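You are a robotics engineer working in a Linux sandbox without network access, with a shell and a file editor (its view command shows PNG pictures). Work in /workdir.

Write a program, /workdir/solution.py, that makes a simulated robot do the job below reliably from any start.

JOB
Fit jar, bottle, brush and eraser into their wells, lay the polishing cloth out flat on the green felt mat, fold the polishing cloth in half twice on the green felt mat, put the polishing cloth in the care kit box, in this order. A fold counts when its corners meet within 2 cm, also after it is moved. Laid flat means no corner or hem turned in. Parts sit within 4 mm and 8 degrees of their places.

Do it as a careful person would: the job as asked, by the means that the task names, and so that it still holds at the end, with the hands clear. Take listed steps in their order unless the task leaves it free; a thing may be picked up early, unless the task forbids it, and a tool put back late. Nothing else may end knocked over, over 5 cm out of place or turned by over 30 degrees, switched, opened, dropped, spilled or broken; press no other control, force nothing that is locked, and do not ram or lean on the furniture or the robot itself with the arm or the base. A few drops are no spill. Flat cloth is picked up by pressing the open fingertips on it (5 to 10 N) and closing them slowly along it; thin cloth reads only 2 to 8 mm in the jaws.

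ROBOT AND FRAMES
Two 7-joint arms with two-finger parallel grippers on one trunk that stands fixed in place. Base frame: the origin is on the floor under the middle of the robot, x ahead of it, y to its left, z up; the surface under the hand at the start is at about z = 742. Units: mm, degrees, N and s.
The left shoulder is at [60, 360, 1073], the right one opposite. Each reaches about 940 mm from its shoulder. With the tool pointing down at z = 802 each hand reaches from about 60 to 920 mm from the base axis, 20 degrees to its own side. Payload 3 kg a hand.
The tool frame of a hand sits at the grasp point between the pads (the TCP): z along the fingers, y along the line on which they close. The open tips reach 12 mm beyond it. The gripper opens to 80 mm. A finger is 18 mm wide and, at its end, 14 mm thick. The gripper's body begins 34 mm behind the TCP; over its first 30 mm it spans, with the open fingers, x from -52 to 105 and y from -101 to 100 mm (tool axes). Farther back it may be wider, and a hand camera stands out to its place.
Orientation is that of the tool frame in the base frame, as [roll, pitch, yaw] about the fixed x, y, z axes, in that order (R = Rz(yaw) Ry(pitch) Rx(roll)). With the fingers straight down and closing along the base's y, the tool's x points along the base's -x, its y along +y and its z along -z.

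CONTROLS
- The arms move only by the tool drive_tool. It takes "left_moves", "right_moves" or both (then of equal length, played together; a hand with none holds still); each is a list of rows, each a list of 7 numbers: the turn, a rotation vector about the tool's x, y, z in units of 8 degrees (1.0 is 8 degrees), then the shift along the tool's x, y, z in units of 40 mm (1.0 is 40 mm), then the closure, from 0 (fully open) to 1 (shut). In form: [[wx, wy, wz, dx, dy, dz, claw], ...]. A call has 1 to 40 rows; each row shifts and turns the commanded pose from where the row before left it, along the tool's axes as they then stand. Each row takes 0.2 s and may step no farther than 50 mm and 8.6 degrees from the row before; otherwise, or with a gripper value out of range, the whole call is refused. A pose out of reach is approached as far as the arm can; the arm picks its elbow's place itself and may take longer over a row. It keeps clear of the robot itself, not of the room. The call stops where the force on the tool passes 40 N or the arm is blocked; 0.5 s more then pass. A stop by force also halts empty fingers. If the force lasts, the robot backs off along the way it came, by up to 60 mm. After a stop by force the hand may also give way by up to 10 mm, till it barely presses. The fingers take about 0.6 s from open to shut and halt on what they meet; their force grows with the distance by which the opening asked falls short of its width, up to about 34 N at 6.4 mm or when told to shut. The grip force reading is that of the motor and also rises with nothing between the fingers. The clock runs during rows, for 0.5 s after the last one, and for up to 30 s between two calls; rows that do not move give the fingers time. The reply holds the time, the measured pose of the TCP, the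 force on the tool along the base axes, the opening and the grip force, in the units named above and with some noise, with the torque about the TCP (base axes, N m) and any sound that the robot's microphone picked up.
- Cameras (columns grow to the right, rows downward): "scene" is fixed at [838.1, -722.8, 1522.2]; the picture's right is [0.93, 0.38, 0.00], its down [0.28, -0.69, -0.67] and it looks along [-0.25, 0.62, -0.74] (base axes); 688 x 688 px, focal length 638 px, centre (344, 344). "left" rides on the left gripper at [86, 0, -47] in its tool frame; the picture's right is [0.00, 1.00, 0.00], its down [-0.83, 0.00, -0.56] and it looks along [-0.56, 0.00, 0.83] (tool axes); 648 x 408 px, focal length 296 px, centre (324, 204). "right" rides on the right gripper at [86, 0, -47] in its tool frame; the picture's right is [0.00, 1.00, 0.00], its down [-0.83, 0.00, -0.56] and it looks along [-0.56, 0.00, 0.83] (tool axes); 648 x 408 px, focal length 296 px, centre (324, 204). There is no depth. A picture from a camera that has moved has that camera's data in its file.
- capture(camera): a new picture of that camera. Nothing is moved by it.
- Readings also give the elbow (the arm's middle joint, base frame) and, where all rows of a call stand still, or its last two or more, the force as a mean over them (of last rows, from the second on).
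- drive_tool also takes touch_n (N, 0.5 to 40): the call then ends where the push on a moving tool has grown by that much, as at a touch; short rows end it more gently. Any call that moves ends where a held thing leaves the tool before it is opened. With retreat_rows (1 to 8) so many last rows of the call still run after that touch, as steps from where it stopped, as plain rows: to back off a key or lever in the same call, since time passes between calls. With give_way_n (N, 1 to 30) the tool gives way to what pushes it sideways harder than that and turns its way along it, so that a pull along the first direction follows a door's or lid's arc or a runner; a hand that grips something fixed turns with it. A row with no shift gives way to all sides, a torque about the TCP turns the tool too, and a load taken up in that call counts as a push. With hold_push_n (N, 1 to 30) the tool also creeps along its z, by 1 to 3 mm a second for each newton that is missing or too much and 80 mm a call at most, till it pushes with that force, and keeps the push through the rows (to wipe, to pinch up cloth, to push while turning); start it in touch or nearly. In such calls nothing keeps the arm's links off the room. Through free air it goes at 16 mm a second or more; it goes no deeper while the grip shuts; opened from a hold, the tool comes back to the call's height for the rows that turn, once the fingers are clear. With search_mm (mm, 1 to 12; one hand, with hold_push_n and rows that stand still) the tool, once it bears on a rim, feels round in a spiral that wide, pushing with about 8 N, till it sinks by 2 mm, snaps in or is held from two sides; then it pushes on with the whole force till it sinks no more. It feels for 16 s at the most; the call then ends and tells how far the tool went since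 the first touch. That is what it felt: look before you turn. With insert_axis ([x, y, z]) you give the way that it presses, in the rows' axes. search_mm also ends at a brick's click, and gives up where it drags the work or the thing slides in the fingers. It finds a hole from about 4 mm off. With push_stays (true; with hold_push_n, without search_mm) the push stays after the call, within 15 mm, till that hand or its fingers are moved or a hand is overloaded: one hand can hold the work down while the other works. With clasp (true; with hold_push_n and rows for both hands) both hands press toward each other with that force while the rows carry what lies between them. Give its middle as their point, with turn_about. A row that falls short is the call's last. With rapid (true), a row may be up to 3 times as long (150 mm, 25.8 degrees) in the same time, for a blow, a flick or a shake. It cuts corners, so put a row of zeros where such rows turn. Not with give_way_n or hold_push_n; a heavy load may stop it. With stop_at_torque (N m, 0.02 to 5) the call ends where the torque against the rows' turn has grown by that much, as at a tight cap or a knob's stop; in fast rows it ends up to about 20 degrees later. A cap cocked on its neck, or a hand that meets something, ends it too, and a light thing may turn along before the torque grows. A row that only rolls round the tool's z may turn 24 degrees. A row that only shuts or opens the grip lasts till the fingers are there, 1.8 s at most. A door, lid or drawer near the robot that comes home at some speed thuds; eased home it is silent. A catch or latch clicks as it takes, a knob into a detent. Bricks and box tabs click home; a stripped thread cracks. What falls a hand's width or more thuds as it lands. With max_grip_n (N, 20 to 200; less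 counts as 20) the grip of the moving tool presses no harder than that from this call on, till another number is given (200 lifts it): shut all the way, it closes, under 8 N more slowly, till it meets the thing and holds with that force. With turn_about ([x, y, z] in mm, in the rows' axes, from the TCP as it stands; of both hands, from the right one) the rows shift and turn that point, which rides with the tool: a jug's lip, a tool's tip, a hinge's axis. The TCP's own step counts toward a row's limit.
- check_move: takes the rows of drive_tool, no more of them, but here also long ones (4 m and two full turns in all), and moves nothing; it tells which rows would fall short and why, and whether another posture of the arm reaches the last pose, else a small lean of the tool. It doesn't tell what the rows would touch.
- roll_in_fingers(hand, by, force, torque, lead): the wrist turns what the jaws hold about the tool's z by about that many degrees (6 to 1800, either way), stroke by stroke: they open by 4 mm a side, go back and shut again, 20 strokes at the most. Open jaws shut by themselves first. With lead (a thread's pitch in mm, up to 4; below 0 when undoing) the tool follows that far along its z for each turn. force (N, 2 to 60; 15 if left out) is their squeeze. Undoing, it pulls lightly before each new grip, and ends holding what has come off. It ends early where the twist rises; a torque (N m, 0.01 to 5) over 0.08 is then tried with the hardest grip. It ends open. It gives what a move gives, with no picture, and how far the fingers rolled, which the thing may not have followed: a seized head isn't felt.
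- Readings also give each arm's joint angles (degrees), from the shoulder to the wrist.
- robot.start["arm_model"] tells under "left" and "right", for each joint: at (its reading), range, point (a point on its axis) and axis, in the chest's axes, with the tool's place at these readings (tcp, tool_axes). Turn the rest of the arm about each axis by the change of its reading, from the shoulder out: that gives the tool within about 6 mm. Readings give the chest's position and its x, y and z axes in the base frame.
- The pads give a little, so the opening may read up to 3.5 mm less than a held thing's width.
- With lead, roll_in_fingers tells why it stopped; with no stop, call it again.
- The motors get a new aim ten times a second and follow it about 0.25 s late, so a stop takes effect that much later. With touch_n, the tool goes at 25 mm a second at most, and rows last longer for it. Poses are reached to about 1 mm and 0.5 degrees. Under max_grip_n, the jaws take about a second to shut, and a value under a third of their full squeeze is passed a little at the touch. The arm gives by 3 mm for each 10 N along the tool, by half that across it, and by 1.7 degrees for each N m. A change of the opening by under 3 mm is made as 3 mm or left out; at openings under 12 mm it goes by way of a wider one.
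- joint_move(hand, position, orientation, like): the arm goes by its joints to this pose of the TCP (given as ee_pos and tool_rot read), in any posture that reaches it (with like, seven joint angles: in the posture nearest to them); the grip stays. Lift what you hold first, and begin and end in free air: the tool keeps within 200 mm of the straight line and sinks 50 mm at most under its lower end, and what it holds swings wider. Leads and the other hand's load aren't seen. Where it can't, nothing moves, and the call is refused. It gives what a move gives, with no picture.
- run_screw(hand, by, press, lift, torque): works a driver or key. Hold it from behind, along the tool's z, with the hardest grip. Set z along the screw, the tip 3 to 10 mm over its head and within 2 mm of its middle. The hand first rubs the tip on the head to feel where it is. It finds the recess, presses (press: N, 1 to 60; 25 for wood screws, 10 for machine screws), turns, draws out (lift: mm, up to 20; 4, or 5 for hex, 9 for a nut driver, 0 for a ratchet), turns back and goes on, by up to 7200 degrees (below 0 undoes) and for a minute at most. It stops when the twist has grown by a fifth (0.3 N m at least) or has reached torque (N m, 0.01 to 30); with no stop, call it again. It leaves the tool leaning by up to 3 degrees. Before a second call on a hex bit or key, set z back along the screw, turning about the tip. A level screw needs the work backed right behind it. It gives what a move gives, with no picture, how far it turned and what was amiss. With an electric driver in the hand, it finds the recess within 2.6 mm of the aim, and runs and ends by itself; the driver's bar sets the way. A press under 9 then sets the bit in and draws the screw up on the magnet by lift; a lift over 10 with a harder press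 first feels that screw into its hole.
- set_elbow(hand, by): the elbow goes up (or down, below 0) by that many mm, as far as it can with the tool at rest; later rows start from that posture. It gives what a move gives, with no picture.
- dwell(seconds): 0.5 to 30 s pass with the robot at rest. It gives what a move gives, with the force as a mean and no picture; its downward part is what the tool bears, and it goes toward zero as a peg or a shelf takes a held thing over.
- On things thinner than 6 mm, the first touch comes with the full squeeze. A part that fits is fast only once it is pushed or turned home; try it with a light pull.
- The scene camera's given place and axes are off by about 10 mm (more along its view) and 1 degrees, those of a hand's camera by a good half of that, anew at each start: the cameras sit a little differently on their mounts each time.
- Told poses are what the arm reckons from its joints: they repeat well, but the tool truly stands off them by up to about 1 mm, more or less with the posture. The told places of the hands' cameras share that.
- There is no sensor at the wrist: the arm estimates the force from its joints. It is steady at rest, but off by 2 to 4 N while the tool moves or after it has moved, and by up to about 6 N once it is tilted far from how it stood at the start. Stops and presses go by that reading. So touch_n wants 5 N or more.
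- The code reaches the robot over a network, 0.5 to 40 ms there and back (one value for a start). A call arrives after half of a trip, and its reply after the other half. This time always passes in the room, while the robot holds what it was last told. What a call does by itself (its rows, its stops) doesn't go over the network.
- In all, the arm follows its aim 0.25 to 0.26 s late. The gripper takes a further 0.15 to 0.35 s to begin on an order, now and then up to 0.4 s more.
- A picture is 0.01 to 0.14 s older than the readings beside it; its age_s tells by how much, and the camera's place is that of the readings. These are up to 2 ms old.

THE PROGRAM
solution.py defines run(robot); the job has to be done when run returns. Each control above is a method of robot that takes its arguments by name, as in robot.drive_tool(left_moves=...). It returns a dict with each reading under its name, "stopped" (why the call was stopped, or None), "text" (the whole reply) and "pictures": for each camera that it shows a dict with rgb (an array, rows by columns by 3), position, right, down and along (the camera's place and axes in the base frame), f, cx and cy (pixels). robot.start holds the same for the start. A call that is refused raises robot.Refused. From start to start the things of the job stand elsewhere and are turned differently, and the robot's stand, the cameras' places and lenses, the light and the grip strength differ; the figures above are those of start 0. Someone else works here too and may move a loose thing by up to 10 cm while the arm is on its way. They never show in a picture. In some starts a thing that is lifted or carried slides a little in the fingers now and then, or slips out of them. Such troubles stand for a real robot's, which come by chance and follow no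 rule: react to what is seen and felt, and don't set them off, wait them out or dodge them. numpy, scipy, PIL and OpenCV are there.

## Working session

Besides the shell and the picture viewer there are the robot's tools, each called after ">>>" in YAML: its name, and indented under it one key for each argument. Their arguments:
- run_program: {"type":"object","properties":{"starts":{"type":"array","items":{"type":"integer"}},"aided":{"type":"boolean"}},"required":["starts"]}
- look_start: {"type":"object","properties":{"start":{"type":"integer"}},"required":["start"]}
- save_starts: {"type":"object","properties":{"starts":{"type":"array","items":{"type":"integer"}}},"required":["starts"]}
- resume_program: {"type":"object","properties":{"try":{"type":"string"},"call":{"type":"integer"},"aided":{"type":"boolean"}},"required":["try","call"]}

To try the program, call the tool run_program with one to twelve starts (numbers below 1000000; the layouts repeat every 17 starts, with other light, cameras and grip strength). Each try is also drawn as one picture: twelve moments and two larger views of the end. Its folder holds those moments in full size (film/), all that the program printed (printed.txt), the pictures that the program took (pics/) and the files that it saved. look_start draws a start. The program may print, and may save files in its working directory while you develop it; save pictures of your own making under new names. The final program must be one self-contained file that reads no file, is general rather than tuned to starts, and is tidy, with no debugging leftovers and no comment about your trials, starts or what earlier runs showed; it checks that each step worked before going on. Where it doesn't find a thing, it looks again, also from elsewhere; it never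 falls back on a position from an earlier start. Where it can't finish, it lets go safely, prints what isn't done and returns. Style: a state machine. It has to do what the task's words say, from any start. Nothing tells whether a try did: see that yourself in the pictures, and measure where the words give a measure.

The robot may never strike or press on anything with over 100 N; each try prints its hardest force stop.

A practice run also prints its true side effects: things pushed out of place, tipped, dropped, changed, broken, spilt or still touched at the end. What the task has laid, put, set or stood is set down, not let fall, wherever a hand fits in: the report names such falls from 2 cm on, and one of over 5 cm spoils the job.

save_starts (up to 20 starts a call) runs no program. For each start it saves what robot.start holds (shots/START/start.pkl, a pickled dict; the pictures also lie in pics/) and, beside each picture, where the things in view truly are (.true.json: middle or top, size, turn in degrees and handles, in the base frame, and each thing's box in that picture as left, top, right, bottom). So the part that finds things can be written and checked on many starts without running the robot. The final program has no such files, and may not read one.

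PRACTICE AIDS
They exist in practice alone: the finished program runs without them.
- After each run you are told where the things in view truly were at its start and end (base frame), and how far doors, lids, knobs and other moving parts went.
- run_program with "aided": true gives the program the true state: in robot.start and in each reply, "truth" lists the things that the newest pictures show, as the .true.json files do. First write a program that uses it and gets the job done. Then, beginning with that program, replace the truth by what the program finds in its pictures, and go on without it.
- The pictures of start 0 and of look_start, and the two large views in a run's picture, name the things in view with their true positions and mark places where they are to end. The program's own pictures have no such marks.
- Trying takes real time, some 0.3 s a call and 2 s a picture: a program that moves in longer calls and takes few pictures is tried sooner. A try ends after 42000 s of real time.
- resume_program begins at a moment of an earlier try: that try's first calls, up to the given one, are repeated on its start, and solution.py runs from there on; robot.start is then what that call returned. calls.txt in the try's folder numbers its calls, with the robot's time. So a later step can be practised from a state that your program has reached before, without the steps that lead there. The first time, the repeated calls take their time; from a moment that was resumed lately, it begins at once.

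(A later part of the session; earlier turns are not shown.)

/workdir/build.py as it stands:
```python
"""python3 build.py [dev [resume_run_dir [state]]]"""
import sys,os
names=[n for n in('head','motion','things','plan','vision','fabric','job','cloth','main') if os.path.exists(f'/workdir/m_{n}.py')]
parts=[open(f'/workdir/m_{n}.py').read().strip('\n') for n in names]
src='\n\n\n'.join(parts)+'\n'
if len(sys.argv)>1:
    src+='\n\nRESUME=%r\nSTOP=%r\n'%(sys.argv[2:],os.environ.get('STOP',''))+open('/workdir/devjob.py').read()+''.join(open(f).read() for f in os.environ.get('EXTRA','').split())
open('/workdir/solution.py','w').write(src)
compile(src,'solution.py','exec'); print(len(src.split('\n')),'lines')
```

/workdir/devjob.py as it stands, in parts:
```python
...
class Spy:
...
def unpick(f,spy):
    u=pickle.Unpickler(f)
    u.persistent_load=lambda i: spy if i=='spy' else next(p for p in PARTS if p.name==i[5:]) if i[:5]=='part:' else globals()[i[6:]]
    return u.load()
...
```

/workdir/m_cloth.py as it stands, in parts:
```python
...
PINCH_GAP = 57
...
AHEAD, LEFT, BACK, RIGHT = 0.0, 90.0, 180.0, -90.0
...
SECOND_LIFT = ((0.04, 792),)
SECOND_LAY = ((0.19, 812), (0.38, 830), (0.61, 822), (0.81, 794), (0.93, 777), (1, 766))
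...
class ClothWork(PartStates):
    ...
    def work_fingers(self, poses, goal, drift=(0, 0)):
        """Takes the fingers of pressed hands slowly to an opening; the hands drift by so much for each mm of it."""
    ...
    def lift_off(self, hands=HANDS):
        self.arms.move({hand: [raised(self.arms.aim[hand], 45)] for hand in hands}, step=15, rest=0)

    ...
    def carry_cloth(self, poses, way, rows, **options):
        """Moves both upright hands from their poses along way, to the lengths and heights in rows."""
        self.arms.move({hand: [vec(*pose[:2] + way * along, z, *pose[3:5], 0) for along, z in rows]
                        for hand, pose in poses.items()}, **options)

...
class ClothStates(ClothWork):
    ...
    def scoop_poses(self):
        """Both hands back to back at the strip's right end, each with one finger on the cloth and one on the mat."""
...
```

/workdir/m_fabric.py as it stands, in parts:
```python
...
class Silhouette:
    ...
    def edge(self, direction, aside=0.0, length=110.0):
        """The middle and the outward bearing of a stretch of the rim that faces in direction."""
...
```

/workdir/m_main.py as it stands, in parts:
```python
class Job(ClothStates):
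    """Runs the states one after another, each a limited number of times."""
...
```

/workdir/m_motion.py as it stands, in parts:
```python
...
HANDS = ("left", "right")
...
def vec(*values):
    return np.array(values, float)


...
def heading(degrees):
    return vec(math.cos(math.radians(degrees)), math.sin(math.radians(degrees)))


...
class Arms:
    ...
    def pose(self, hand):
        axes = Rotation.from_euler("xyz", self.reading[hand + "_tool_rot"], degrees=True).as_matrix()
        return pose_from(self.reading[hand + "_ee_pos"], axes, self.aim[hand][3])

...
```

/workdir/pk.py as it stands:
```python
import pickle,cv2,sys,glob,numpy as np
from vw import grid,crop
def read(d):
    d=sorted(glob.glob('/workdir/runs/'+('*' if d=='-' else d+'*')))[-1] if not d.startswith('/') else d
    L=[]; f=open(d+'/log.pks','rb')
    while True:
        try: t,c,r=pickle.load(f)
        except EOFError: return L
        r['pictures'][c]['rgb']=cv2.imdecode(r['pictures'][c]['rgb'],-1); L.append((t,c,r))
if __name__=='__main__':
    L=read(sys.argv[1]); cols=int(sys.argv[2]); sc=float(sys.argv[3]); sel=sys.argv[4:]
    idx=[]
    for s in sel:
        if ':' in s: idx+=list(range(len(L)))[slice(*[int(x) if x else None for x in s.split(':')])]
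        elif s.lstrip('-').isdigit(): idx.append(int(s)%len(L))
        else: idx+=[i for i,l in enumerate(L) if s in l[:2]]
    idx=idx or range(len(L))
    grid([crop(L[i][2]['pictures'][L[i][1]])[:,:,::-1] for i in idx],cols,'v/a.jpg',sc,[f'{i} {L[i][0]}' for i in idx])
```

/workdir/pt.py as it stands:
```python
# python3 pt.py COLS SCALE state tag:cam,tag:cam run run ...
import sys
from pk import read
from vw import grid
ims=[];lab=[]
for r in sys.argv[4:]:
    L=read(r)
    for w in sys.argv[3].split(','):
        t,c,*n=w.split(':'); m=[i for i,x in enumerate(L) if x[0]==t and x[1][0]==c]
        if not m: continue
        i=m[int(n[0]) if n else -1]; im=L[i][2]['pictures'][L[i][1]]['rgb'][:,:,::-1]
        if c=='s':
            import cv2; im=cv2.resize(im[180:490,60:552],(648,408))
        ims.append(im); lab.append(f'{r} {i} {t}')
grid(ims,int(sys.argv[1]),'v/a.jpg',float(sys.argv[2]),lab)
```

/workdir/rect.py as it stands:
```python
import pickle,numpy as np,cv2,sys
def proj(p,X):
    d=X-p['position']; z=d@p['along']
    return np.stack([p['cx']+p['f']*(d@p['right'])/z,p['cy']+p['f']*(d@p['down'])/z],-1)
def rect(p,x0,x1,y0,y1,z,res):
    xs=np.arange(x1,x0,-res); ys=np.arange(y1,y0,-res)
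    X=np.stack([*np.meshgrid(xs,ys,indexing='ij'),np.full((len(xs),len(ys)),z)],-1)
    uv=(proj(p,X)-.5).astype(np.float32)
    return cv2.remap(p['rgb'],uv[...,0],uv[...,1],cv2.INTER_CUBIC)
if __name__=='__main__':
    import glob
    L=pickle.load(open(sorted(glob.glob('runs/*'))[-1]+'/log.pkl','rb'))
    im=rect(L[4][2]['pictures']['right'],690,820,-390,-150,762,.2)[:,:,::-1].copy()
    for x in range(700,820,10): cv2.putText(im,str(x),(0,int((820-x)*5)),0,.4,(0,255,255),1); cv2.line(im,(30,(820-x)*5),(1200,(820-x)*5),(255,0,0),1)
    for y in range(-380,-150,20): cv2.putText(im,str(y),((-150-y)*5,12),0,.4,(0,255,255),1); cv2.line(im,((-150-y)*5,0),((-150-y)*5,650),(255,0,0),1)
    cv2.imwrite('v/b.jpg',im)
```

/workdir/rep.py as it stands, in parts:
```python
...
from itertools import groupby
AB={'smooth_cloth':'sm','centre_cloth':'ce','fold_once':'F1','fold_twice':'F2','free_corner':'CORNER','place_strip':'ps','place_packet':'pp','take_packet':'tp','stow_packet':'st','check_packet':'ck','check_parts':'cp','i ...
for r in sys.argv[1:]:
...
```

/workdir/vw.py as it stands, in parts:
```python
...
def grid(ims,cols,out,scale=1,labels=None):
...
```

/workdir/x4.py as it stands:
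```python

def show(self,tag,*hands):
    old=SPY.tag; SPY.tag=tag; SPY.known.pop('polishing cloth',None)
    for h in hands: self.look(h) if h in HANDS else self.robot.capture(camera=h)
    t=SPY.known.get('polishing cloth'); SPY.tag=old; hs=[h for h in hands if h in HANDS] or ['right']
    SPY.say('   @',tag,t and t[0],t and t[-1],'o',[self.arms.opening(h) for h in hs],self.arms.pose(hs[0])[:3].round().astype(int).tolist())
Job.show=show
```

```bash
cd /workdir; python3 pt.py 4 0.7 take_packet:r:0,take_packet:r:-1,check_packet:r:0,check_packet:r:-1 109_start315 109_start316 109_start318 109_start317 109_start319; grep -n "stow_packet" -A8 runs/109_start315/trace.txt | cut -c1-260; grep -n "== take_packet" -A22 runs/109_start316/trace.txt | cut -c1-260
```

```text
571:== stow_packet  (after call 288)
572-#289 t=426.0 real 54 n=37   | r [679.3, -478.3, 818.4] [-179.6, -15.0, -51.5] F[-1.5, 1.4, -2.2] o3.8 g23
573-#290 t=427.1 real 5 n=1   | r [679.3, -478.3, 818.3] [-179.6, -15.0, -51.5] F[-1.4, 1.3, -2.0] o23.8 g0
574-#291 t=429.0 real 5 n=7   | r [695.8, -497.6, 893.9] [-179.6, -15.0, -51.5] F[0.6, 1.3, -0.8] o23.8 g0
575-   cpu 0.1
576-== check_packet  (after call 291)
577-#292 t=429.7 real 0 n=1   | r [695.8, -497.5, 893.7] [-179.6, -15.0, -51.5] F[0.5, 1.3, -0.9] o23.8 g0
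578-#293 t=433.8 real 2 n=18   | r [632.9, -422.6, 1000.2] [-179.7, -20.0, 176.9] F[1.2, -1.0, -1.2] o80.0 g0
579-#294 pic 66 right check_packet
420:== take_packet  (after call 223)
421-#224 t=313.9 real 1 n=4   | l [679.8, 69.2, 888.8] [180.0, 0.0, -135.6] F[-1.8, -0.8, -0.5] o61.7 g0
422-#225 t=316.8 real 2 n=11   | l [428.8, 419.1, 1000.5] [-179.9, 0.0, -179.8] F[0.4, 0.9, -0.4] o79.8 g0
423-#226 t=317.5 real 0 n=1   | r [431.3, -440.9, 1000.7] [-179.9, -0.1, -179.7] F[-0.1, -0.7, 1.8] o80.0 g0
424-#227 t=320.6 real 2 n=12   | r [597.3, 9.9, 1030.2] [179.9, -20.0, -162.3] F[-0.6, -1.9, 2.1] o80.0 g0
425-#228 pic 46 right take_packet
426-     truth polishing cloth [[682, 70, 743], [680, 67, 753], [683, 77, 749], [687, 75, 745]] 0.27 779.0
427-     truth care kit box [617, -320, 746]
428-     truth care kit box [656, -320, 755]
429-   > cloth share 0.262 yaw 0.0 [611.   1.] [[531, 72], [529, -51], [686, -74], [685, 77]] [123, 159, 151, 154, 213, 202] TRUE ([11, 11, 6, 7, 9, 13], (0.27, 779.0))
430-#229 t=321.4 real 0 n=1   | r [597.5, 9.1, 1030.2] [179.8, -19.9, -162.3] F[-0.5, -1.9, 1.9] o80.0 g0
431-#230 t=322.9 real 1 n=5   | r [542.9, -39.9, 890.9] [-179.8, 0.1, -140.9] F[-0.6, 0.0, 0.9] o80.0 g0
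432-#231 pic 47 right take_packet
433-     truth care kit box [617, -320, 746]
434-     truth care kit box [656, -320, 755]
435-#232 t=324.1 real 1 n=3   | r [543.0, -39.7, 791.8] [-179.8, 0.0, -140.9] F[0.4, -0.4, 1.4] o80.0 g0
436-#233 t=325.2 real 3 n=3   | r [542.9, -39.7, 760.1] [-179.7, 0.0, -140.9] F[-0.7, -1.0, 2.0] o80.0 g0
437-#234 t=326.5 real 4 n=4   | r [543.1, -39.8, 755.5] [-179.5, 0.1, -141.0] F[-2.8, -1.7, 6.9] o80.0 g0
438-#235 t=331.2 real 17 n=12 {'max_grip_n': 200}  | r [543.5, -39.9, 755.8] [-179.8, -0.2, -141.0] F[-0.7, -1.6, 7.4] o20.4 g1
439-#236 t=333.0 real 6 n=2   | r [542.8, -39.9, 756.7] [-179.8, -0.3, -141.0] F[-0.3, -0.4, 2.1] o21.2 g0
440-#237 t=338.5 real 21 n=1 {'max_grip_n': 200}  | r [542.9, -39.9, 756.8] [-179.8, -0.2, -141.0] F[-0.8, -0.3, 3.9] o4.4 g5
441-   cpu 0.2
442-== stow_packet  (after call 237)
```

View /workdir/v/a.jpg

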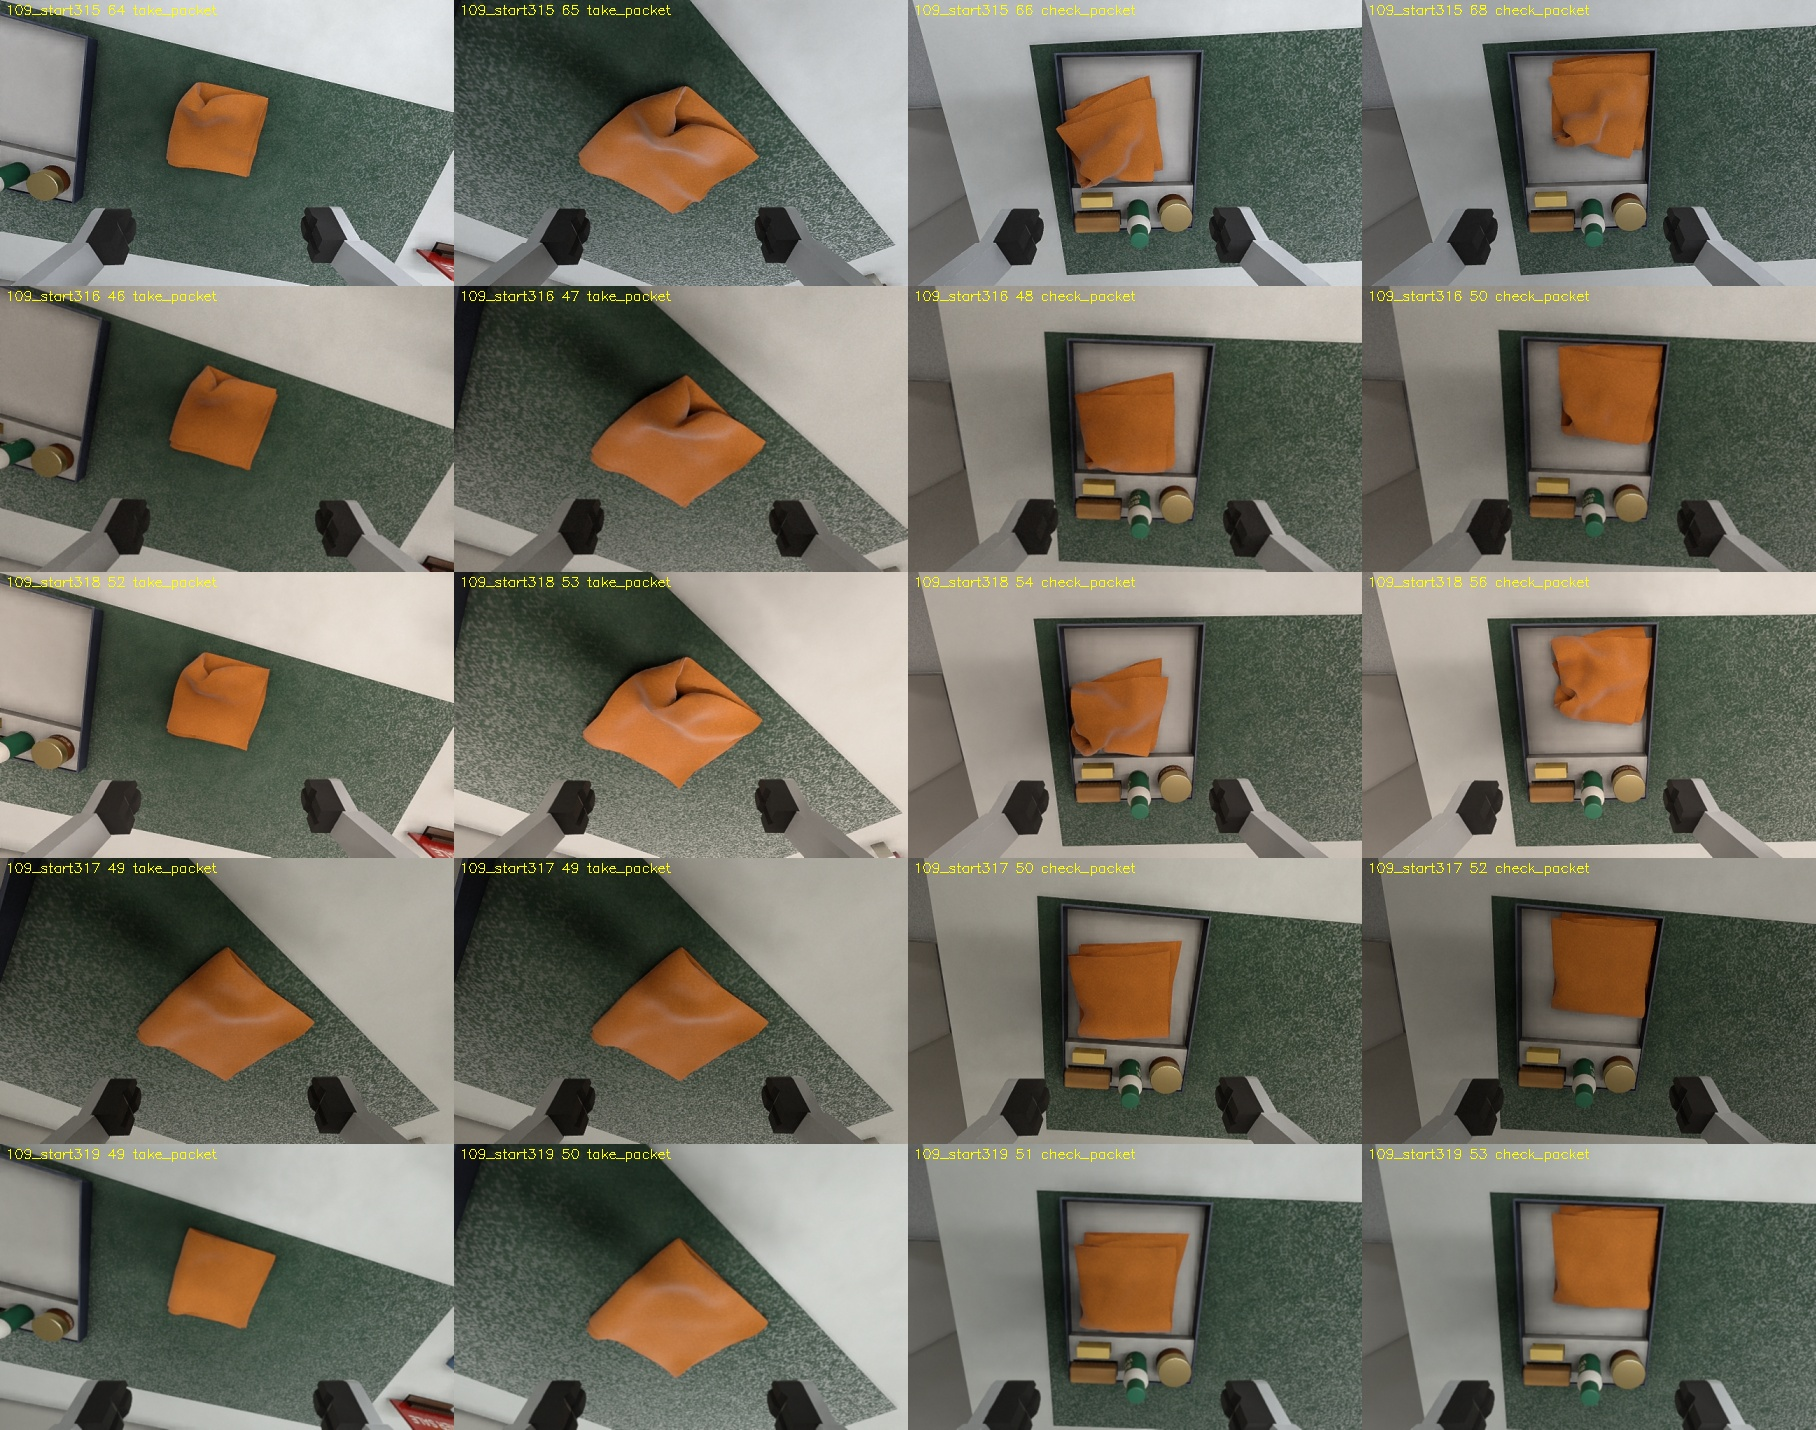

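```bash
cd /workdir; cat vw.py | head -30; cat pk.py; cat > cz.py <<'E'
# python3 cz.py COLS SCALE tag:cam:n,... runs : crops round the orange cloth
import sys,cv2,numpy as np
from pk import read
from vw import grid
ims=[];lab=[]
for r in sys.argv[4:]:
    L=read(r)
    for w in sys.argv[3].split(','):
        t,c,*n=w.split(':'); m=[i for i,x in enumerate(L) if x[0]==t and (c=='*' or x[1][0]==c)]
        if not m: ims.append(np.zeros((300,300,3),np.uint8)); lab.append(r[4:]+' none'); continue
        i=m[int(n[0]) if n else -1]; im=L[i][2]['pictures'][L[i][1]]['rgb'][:,:,::-1].copy()
        b,g,rr=cv2.split(im.astype(float)); k=((rr-g)/(rr+g+10)>0.17)&((g-b)/(rr+g+10)>0.08)
        n_,lb,stt,ce=cv2.connectedComponentsWithStats(k.astype(np.uint8)); j=1+np.argmax(stt[1:,4]); x,y,w_,h,_=stt[j]
        s=max(w_,h)*0.62; cx,cy=x+w_/2,y+h/2; M=np.array([[150/s,0,150-cx*150/s],[0,150/s,150-cy*150/s]])
        ims.append(cv2.warpAffine(im,M,(300,300),flags=cv2.INTER_CUBIC)); lab.append(f'{r.split("start")[-1]} {i} {t[:8]}')
grid(ims,int(sys.argv[1]),'v/a.jpg',float(sys.argv[2]),lab)
E
python3 cz.py 6 1.0 'place_strip:*:-1,place_packet:*:0,place_packet:*:1,place_packet:*:-1,square_packet:*:-1,take_packet:r:-1' 109_start315 109_start316 109_start318 109_start317; for d in runs/109* runs/105*; do echo $d $(grep -A30 "== place_packet" $d/trace.txt | grep -m1 "TRUE" | sed 's/.*TRUE//') $(grep -A12 "== take_packet" $d/trace.txt | grep -m1 "TRUE" | sed 's/.*TRUE//'); done
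```

```text
import pickle,numpy as np,cv2,sys,glob
from rect import rect
def grid(ims,cols,out,scale=1,labels=None):
    h=max(i.shape[0] for i in ims); w=max(i.shape[1] for i in ims); T=[]
    for k,i in enumerate(ims):
        c=np.zeros((h,w,3),np.uint8); c[:i.shape[0],:i.shape[1]]=i
        if scale!=1: c=cv2.resize(c,None,fx=scale,fy=scale,interpolation=cv2.INTER_AREA if scale<1 else cv2.INTER_CUBIC)
        if labels: cv2.putText(c,str(labels[k]),(5,14),0,.45,(0,255,255),1)
        T.append(c)
    while len(T)%cols: T.append(T[0]*0)
    cv2.imwrite(out,np.vstack([np.hstack(T[i:i+cols]) for i in range(0,len(T),cols)]))
def crop(p):
    from rect import proj
    if p['rgb'].shape[0]<600: return p['rgb']
    u=proj(p,np.array([[670,20,800.]]))[0]; x=int(np.clip(u[0]-270,0,688-540)); y=int(np.clip(u[1]-170,0,688-340))
    return cv2.resize(p['rgb'][y:y+340,x:x+540],(648,408),interpolation=cv2.INTER_CUBIC)
if __name__=='__main__':
    d=sys.argv[1]
    if d=='-': d=sorted(glob.glob('runs/*'))[-1]
    L=pickle.load(open(d+'/log.pkl','rb'))
    cols=int(sys.argv[2]); sc=float(sys.argv[3]); sel=sys.argv[4:]
    L=[(i,l) for i,l in enumerate(L) if (not sel and l[0]!='start') or l[1] in sel or str(i) in sel]
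    grid([crop(l[2]['pictures'][l[1]])[:,:,::-1] for i,l in L],cols,'v/a.jpg',sc,[f'{i} {l[0]}' for i,l in L])
import pickle,cv2,sys,glob,numpy as np
from vw import grid,crop
def read(d):
    d=sorted(glob.glob('/workdir/runs/'+('*' if d=='-' else d+'*')))[-1] if not d.startswith('/') else d
    L=[]; f=open(d+'/log.pks','rb')
    while True:
        try: t,c,r=pickle.load(f)
        except EOFError: return L
        r['pictures'][c]['rgb']=cv2.imdecode(r['pictures'][c]['rgb'],-1); L.append((t,c,r))
if __name__=='__main__':
    L=read(sys.argv[1]); cols=int(sys.argv[2]); sc=float(sys.argv[3]); sel=sys.argv[4:]
    idx=[]
    for s in sel:
        if ':' in s: idx+=list(range(len(L)))[slice(*[int(x) if x else None for x in s.split(':')])]
        elif s.lstrip('-').isdigit(): idx.append(int(s)%len(L))
        else: idx+=[i for i,l in enumerate(L) if s in l[:2]]
    idx=idx or range(len(L))
    grid([crop(L[i][2]['pictures'][L[i][1]])[:,:,::-1] for i in idx],cols,'v/a.jpg',sc,[f'{i} {L[i][0]}' for i in idx])
runs/109_start1002 ([12, 9, 2, 10, 10, 10], (0.28, 764.0)) ([14, 11, 1, 3, 3, 12], (0.28, 761.0))
runs/109_start1004 ([15, 12, 4, 9, 11, 14], (0.27, 767.0)) ([17, 5, 12, 4, 15, 16], (0.27, 764.0))
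runs/109_start1006 ([11, 9, 3, 11, 8, 12], (0.27, 764.0)) ([13, 3, 9, 5, 11, 12], (0.28, 759.0))
runs/109_start315 ([9, 4, 13, 10, 7, 13], (0.26, 779.0)) ([11, 8, 5, 3, 8, 10], (0.26, 780.0))
runs/109_start316 ([12, 14, 5, 11, 11, 16], (0.26, 780.0)) ([11, 11, 6, 7, 9, 13], (0.27, 779.0))
runs/109_start317 ([12, 8, 12, 11, 6, 19], (0.27, 763.0)) ([13, 6, 9, 3, 7, 15], (0.27, 759.0))
runs/109_start318 ([11, 11, 6, 7, 10, 10], (0.26, 777.0)) ([18, 16, 3, 2, 4, 17], (0.26, 777.0))
runs/109_start319 ([12, 9, 8, 10, 8, 15], (0.27, 759.0)) ([15, 11, 5, 4, 4, 16], (0.27, 758.0))
runs/109_start320
runs/109_start321 ([13, 13, 2, 8, 7, 15], (0.27, 768.0)) ([17, 14, 2, 2, 4, 15], (0.28, 762.0))
runs/109_start322 ([13, 8, 5, 7, 12, 8], (0.27, 766.0)) ([17, 5, 13, 5, 16, 13], (0.27, 767.0))
runs/109_start323 ([11, 5, 10, 8, 8, 14], (0.26, 764.0)) ([14, 10, 5, 3, 4, 13], (0.27, 759.0))
runs/105_start263 ([31, 15, 36, 6, 39, 27], (0.3, 760.0)) ([32, 8, 32, 5, 36, 27], (0.31, 758.0))
runs/105_start265 ([16, 18, 14, 6, 15, 20], (0.27, 768.0)) ([16, 15, 9, 2, 11, 16], (0.29, 762.0))
runs/105_start268 ([14, 12, 5, 10, 15, 10], (0.28, 767.0)) ([13, 4, 9, 8, 15, 8], (0.27, 763.0))
runs/105_start271 ([14, 16, 8, 10, 13, 12], (0.27, 767.0)) ([14, 13, 7, 3, 9, 12], (0.27, 762.0))
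runs/105_start272 ([13, 12, 6, 10, 5, 17], (0.27, 762.0)) ([13, 7, 8, 3, 9, 13], (0.28, 757.0))
runs/105_start280 ([10, 9, 7, 10, 7, 16], (0.27, 765.0)) ([15, 5, 8, 3, 11, 12], (0.28, 762.0))
runs/105_start282 ([14, 11, 10, 11, 7, 21], (0.27, 768.0)) ([15, 12, 6, 4, 5, 17], (0.28, 760.0))
runs/105_start285 ([12, 11, 4, 9, 8, 15], (0.28, 763.0)) ([12, 6, 6, 2, 7, 12], (0.27, 760.0))
runs/105_start288 ([17, 15, 5, 8, 6, 19], (0.28, 763.0)) ([18, 7, 11, 4, 13, 17], (0.29, 761.0))
runs/105_start289 ([15, 16, 4, 9, 9, 18], (0.26, 768.0)) ([17, 7, 13, 4, 14, 16], (0.28, 763.0))
runs/105_start297 ([34, 24, 10, 9, 15, 33], (0.26, 772.0)) ([13, 8, 7, 2, 7, 14], (0.26, 773.0))
runs/105_start314 ([10, 11, 3, 10, 8, 13], (0.26, 770.0)) ([9, 7, 5, 4, 7, 9], (0.28, 770.0))
```

View /workdir/v/a.jpg

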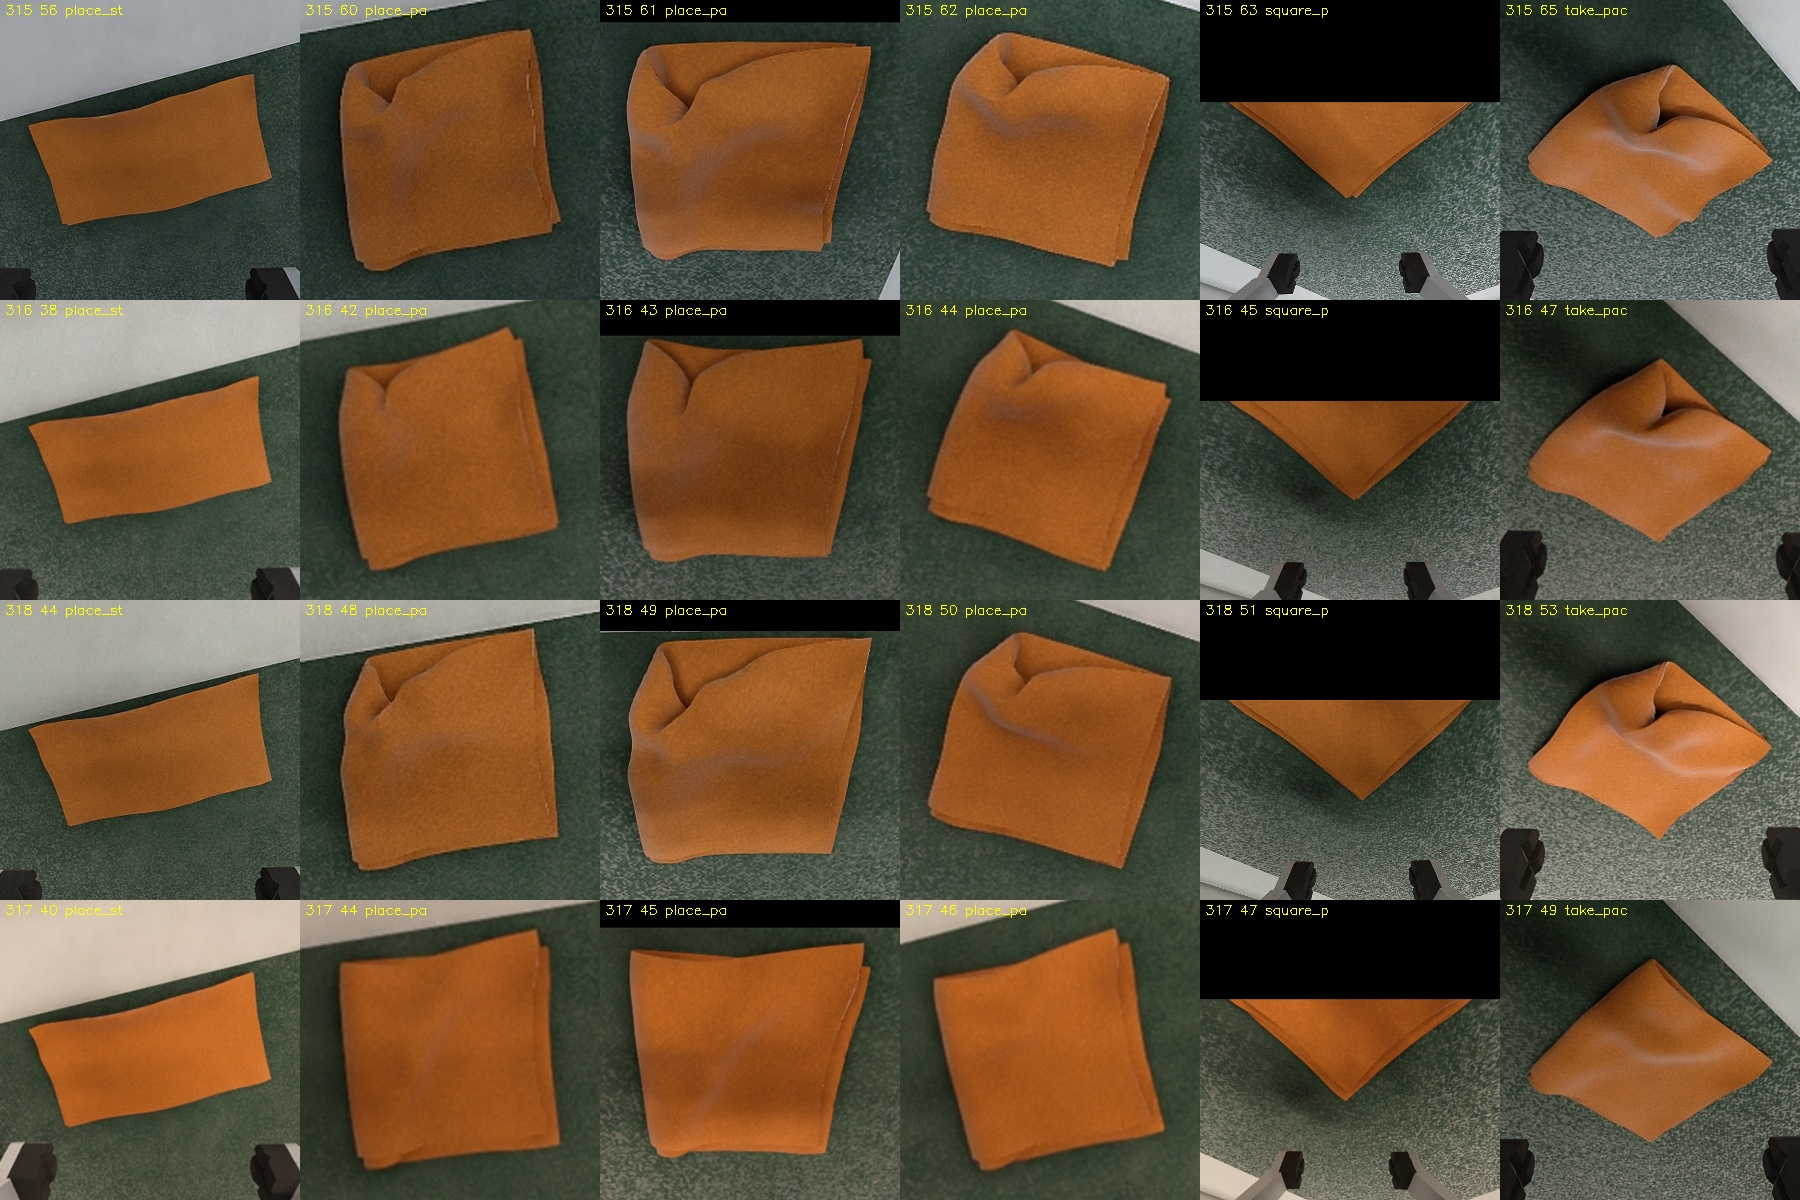

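```bash
cd /workdir; for s in 315 316 318; do grep -n "^== \(fold_twice\|place_packet\|square_packet\|take_packet\)" runs/109_start$s/trace.txt | tr '\n' ' '; echo; grep "pic .* fold_twice" runs/109_start$s/trace.txt; done; grep -A30 "== fold_twice" runs/109_start316/trace.txt | cut -c1-300
cat > x16.py <<'E'

START=int(os.getcwd().split('start')[-1].split('/')[0])
def restore(robot,state,src='109',n=-1):
    global SPY
    SPY=spy=Spy(robot); job=Job(spy)
    f=sorted(glob.glob('/workdir/runs/%s_start%d/snap_*_%s.pkl'%(src,START,state)),key=lambda f:float(f.split('snap_')[1].split('_')[0]))[n]
    job.__dict__.update(unpick(open(f,'rb'),spy)[1]); return job
def run(robot):
    self=restore(robot,'fold_twice')
    cloth, arms, poses = self.cloth, self.arms, self.scoop_poses()
    inward = heading(cloth.yaw + LEFT)
    held = {hand: pose + vec(*inward * (PINCH_GAP - 12) / 2, 0, 0, 0, 0) for hand, pose in poses.items()}
    way = inward * ((cloth.edge(cloth.yaw + LEFT)[0] - (held["left"] + held["right"])[:2] / 2) @ inward - 43)
    arms.gap=dict.fromkeys(HANDS,0)
    along,z=SECOND_LIFT[0]
    arms.aim={hand: vec(*pose[:2] + way * along, z, *pose[3:5], 0) for hand,pose in held.items()}
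    S=lambda t: self.show(t,'right','scene')
    S('lift')
    for k in range(6):
        self.carry_cloth(held, way, SECOND_LAY[k:k+1], step=18,rest=0); S('lay%d'%k)
    self.work_fingers(dict(arms.aim), 50, -inward / 2); S('open')
    self.lift_off(); S('lifted')
E
EXTRA="x4.py x16.py" python3 build.py dev
```

```text
472:== fold_twice  (after call 222) 503:== place_packet  (after call 244) 524:== place_packet  (after call 257) 534:== square_packet  (after call 262) 551:== take_packet  (after call 276) 
#225 pic 57 left fold_twice
#226 pic 58 right fold_twice
#235 pic 59 left fold_twice
340:== fold_twice  (after call 168) 370:== place_packet  (after call 189) 391:== place_packet  (after call 202) 401:== square_packet  (after call 207) 420:== take_packet  (after call 223) 
#171 pic 39 left fold_twice
#172 pic 40 right fold_twice
#180 pic 41 left fold_twice
391:== fold_twice  (after call 197) 423:== place_packet  (after call 220) 444:== place_packet  (after call 233) 454:== square_packet  (after call 238) 473:== take_packet  (after call 254) 
#200 pic 45 left fold_twice
#201 pic 46 right fold_twice
#211 pic 47 left fold_twice
== fold_twice  (after call 168)
#169 t=225.3 real 0 n=1   | l [583.1, 99.6, 1029.5] [179.9, -20.2, 166.3] F[-0.3, -0.3, 0.1] o80.0 g0 | r [430.2, -439.5, 1001.2] [-179.9, -0.1, -179.9] F[-1.3, -0.1, 1.5] o79.6 g0
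#170 t=230.8 real 3 n=24   | l [647.0, -28.4, 890.4] [-176.3, 14.6, -2.4] F[0.1, 0.7, -1.0] o56.9 g0 | r [456.7, -24.1, 889.6] [176.8, 20.0, 177.5] F[0.1, 0.5, 1.8] o56.7 g0
#171 pic 39 left fold_twice
     truth care kit box [617, -320, 746]
     truth care kit box [656, -320, 755]
#172 pic 40 right fold_twice
     truth care kit box [617, -320, 746]
     truth care kit box [656, -320, 755]
#173 t=232.7 real 1 n=6   | l [647.2, -28.0, 787.5] [-176.3, 14.7, -2.4] F[-0.3, 1.0, -1.1] o56.9 g0 | r [536.4, -28.8, 786.5] [176.4, 20.1, 177.3] F[-1.9, 0.5, 1.8] o56.7 g0
#174 t=234.3 real 2 n=2   | l [647.8, -28.2, 761.7] [-176.3, 14.6, -2.4] F[-0.1, -0.4, -0.3] o56.9 g0 | r [536.8, -28.5, 761.2] [176.4, 20.1, 177.3] F[-1.0, 0.7, 1.9] o56.7 g0
#175 t=235.9 real 3 n=5   | l [648.1, -28.1, 758.3] [-177.1, 14.6, -2.9] F[-5.3, 6.1, 12.8] o56.3 g0 | r [536.7, -28.1, 758.7] [177.1, 20.2, 177.5] F[-2.6, -1.1, 12.2] o56.7 g1
#176 t=238.0 real 7 n=8 {'max_grip_n': 200}  | l [649.2, -11.2, 758.0] [-176.5, 14.3, -2.5] F[-0.6, -5.0, 9.5] o15.1 g0 | r [537.6, -9.0, 757.9] [176.4, 20.2, 177.1] F[-0.4, -0.8, 8.0] o14.9 g0
#177 t=239.1 real 3 n=3   | l [648.2, -5.9, 758.5] [-176.4, 14.6, -2.4] F[0.8, -1.7, 0.3] o15.3 g0 | r [537.3, -6.4, 758.2] [176.5, 20.1, 177.3] F[-0.4, 0.8, 2.3] o15.1 g0
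#178 t=241.3 real 6 n=1 {'max_grip_n': 20}  | l [648.7, -6.0, 758.5] [-176.3, 14.6, -2.4] F[-2.5, -0.4, 2.0] o6.1 g25 | r [537.5, -6.5, 759.1] [176.4, 20.0, 177.3] F[1.9, 0.1, 4.6] o3.6 g19
#179 t=242.4 real 4 n=3   | l [648.5, 3.4, 792.4] [-179.8, 14.5, -2.4] F[0.1, -0.9, -2.6] o6.1 g25 | r [538.1, 2.5, 792.1] [-179.9, 20.1, 177.6] F[0.1, -0.8, 2.2] o3.4 g19
#180 pic 41 left fold_twice
     truth polishing cloth [[670, 250, 743], [659, 3, 777], [665, 1, 782], [677, 257, 744]] 0.44 804.0
     truth care kit box [617, -320, 746]
     truth care kit box [656, -320, 755]
#181 t=246.4 real 16 n=17   | l [657.7, 219.3, 766.6] [-179.9, 14.9, -2.5] F[0.5, -1.7, -0.9] o6.1 g25 | r [548.0, 219.0, 767.9] [-179.8, 20.0, 177.7] F[-1.1, -1.2, 5.4] o4.2 g22
#182 t=248.7 real 9 n=9 {'max_grip_n': 200}  | l [658.8, 241.2, 766.4] [-179.9, 14.8, -2.5] F[-1.1, -1.5, -0.7] o50.2 g0 | r [549.5, 240.5, 765.4] [-180.0, 20.1, 177.4] F[0.4, 0.8, 3.2] o50.0 g0
#183 t=249.9 real 2 n=3   | l [659.1, 241.1, 811.3] [-179.9, 14.8, -2.4] F[1.0, 0.3, -0.6] o50.2 g0 | r [549.6, 239.8, 810.2] [180.0, 20.1, 177.3] F[-1.0, 0.2, 1.8] o50.0 g0
#184 t=251.5 real 1 n=3   | l [656.8, 193.9, 802.1] [-179.9, 14.9, -2.5] F[-0.5, 1.6, -1.3] o5.7 g0 | r [547.0, 192.8, 801.8] [180.0, 19.9, 177.3] F[-1.6, 1.9, 2.4] o6.3 g0
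#185 t=253.2 real 6 n=3   | l [657.2, 194.2, 761.6] [-179.9, 14.9, -2.5] F[-0.6, 0.1, -0.1] o5.7 g0 | r [546.5, 193.4, 761.3] [-179.9, 20.3, 177.4] F[-2.5, 1.9, 2.9] o5.5 g0
#186 t=254.2 real 4 n=2   | l [657.2, 194.6, 761.2] [-179.9, 14.9, -2.5] F[-0.5, 1.1, 3.4] o5.7 g0 | r [547.0, 193.8, 760.8] [-179.9, 20.3, 177.4] F[-3.4, 1.3, 4.9] o5.5 g0
#187 t=256.9 real 13 n=11 {'max_grip_n': 200}  | l [658.2, 220.2, 760.9] [179.9, 14.4, -2.5] F[-1.6, -4.1, 2.3] o59.4 g0 | r [549.1, 220.3, 761.4] [-179.9, 20.2, 177.3] F[-1.8, -0.6, 7.1] o59.8 g0
#188 t=258.0 real 3 n=3   | l [657.6, 221.3, 804.2] [-180.0, 14.5, -2.4] F[0.3, 0.2, -3.2] o59.4 g0 | r [548.0, 220.9, 804.7] [180.0, 20.1, 177.4] F[0.4, -1.4, 0.8] o60.1 g0
#189 t=259.3 real 1 n=3   | l [657.3, 221.3, 890.7] [180.0, 14.7, -2.4] F[0.0, -0.6, -1.4] o59.4 g0 | r [468.1, 224.2, 889.4] [180.0, 20.2, 177.4] F[-0.3, -0.4, 1.7] o60.1 g0
   cpu 0.2
== place_packet  (after call 189)
1967 lines
```

>>> resume_program:
  try: "109_start316"
  call: 180
  aided: true

```text
start 316: the program ran to its end; ended at 253 s after 26 calls; force stops 0; side effects: none; picture: runs/110_start316/film.png
truly, at the start (base frame, mm): shoe cream jar middle [737.0, -102.0, 763.0], turned 55.0 degrees; sole wash bottle middle [649.0, -152.0, 788.0], turned -33.0 degrees; polish brush middle [583.0, -143.0, 760.0], turned -86.0 degrees; suede eraser middle [587.0, -61.0, 758.0], turned -165.0 degrees; polishing cloth middle [727.0, 243.0, 753.0], its own corners [[623.0, 332.0, 744.0], [550.0, 220.0, 743.0], [834.0, 187.0, 743.0], [899.0, 280.0, 749.0]], 39% lying open; green felt mat top [710.0, -15.0, 742.0], turned 90.0 degrees; care kit box top [616.0, -320.0, 746.0], turned -90.0 degrees; care kit box middle [655.0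, -320.0, 755.0], turned -90.0 degrees; number one cube middle [580.0, 540.0, 754.0], turned -96.0 degrees; harbour style block middle [642.0, 545.0, 754.0], turned -87.0 degrees; sale header middle [780.0, 560.0, 781.0], turned -90.0 degrees
truly, at the end (base frame, mm): shoe cream jar middle [757.0, -253.0, 771.0], turned 55.0 degrees; sole wash bottle middle [758.0, -312.0, 796.0], turned -33.0 degrees; polish brush middle [773.0, -377.0, 768.0], turned -90.0 degrees; suede eraser middle [736.0, -378.0, 766.0], turned 90.0 degrees; polishing cloth middle [601.0, 192.0, 749.0], its own corners [[670.0, 255.0, 743.0], [663.0, 244.0, 766.0], [675.0, 259.0, 761.0], [676.0, 263.0, 743.0]], 26% lying open; green felt mat top [710.0, -15.0, 742.0], turned 90.0 degrees; care kit box top [617.0, -320.0, 746.0], turned -90.0 degrees; number one cube middle [580.0, 540.0, 754.0], turned -96.0 degrees; harbour style block middle [642.0, 545.0, 754.0], turned -87.0 degrees; sale header middle [780.0, 560.0, 781.0], turned -90.0 degrees; header rack middle [780.0, 560.0, 750.0], turned -90.0 degrees; number zero cube middle [642.0, 630.0, 754.0], turned -82.0 degrees; dune style block middle [580.0, 630.0, 754.0], turned -90.0 degrees
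```

```bash
cd /workdir; grep "@" runs/110_start316/trace.txt | cut -c1-200; python3 pt.py 4 0.75 lift:r,lift:s,lay0:r,lay0:s,lay1:r,lay1:s,lay2:r,lay2:s,lay3:r,lay3:s,lay4:r,lay4:s,lay5:r,lay5:s,lifted:r,lifted:s 110_start316
```

```text
   @ lift [[670, 250, 743], [659, 3, 777], [665, 1, 782], [677, 257, 744]] 804.0 o [79.6] [430, -440, 1001]
   @ lay0 [[670, 250, 743], [660, 37, 796], [667, 35, 801], [677, 257, 744]] 824.0 o [3.4] [540, 37, 812]
   @ lay1 [[670, 250, 743], [662, 79, 815], [668, 77, 819], [677, 257, 744]] 841.0 o [3.4] [542, 79, 830]
   @ lay2 [[670, 250, 743], [664, 132, 806], [671, 130, 811], [677, 258, 745]] 833.0 o [3.4] [544, 131, 822]
   @ lay3 [[670, 250, 743], [666, 176, 779], [672, 174, 783], [676, 258, 744]] 805.0 o [3.6] [546, 176, 793]
   @ lay4 [[670, 250, 743], [667, 203, 762], [674, 201, 766], [676, 258, 744]] 788.0 o [3.6] [548, 202, 776]
   @ lay5 [[669, 254, 743], [667, 219, 752], [674, 217, 756], [675, 262, 744]] 786.0 o [4.2] [548, 219, 768]
   @ open [[670, 255, 743], [664, 243, 766], [675, 259, 761], [676, 263, 744]] 787.0 o [50.0] [549, 240, 765]
   @ lifted [[670, 255, 743], [663, 244, 766], [675, 259, 761], [676, 263, 743]] 788.0 o [50.0] [549, 240, 810]
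```

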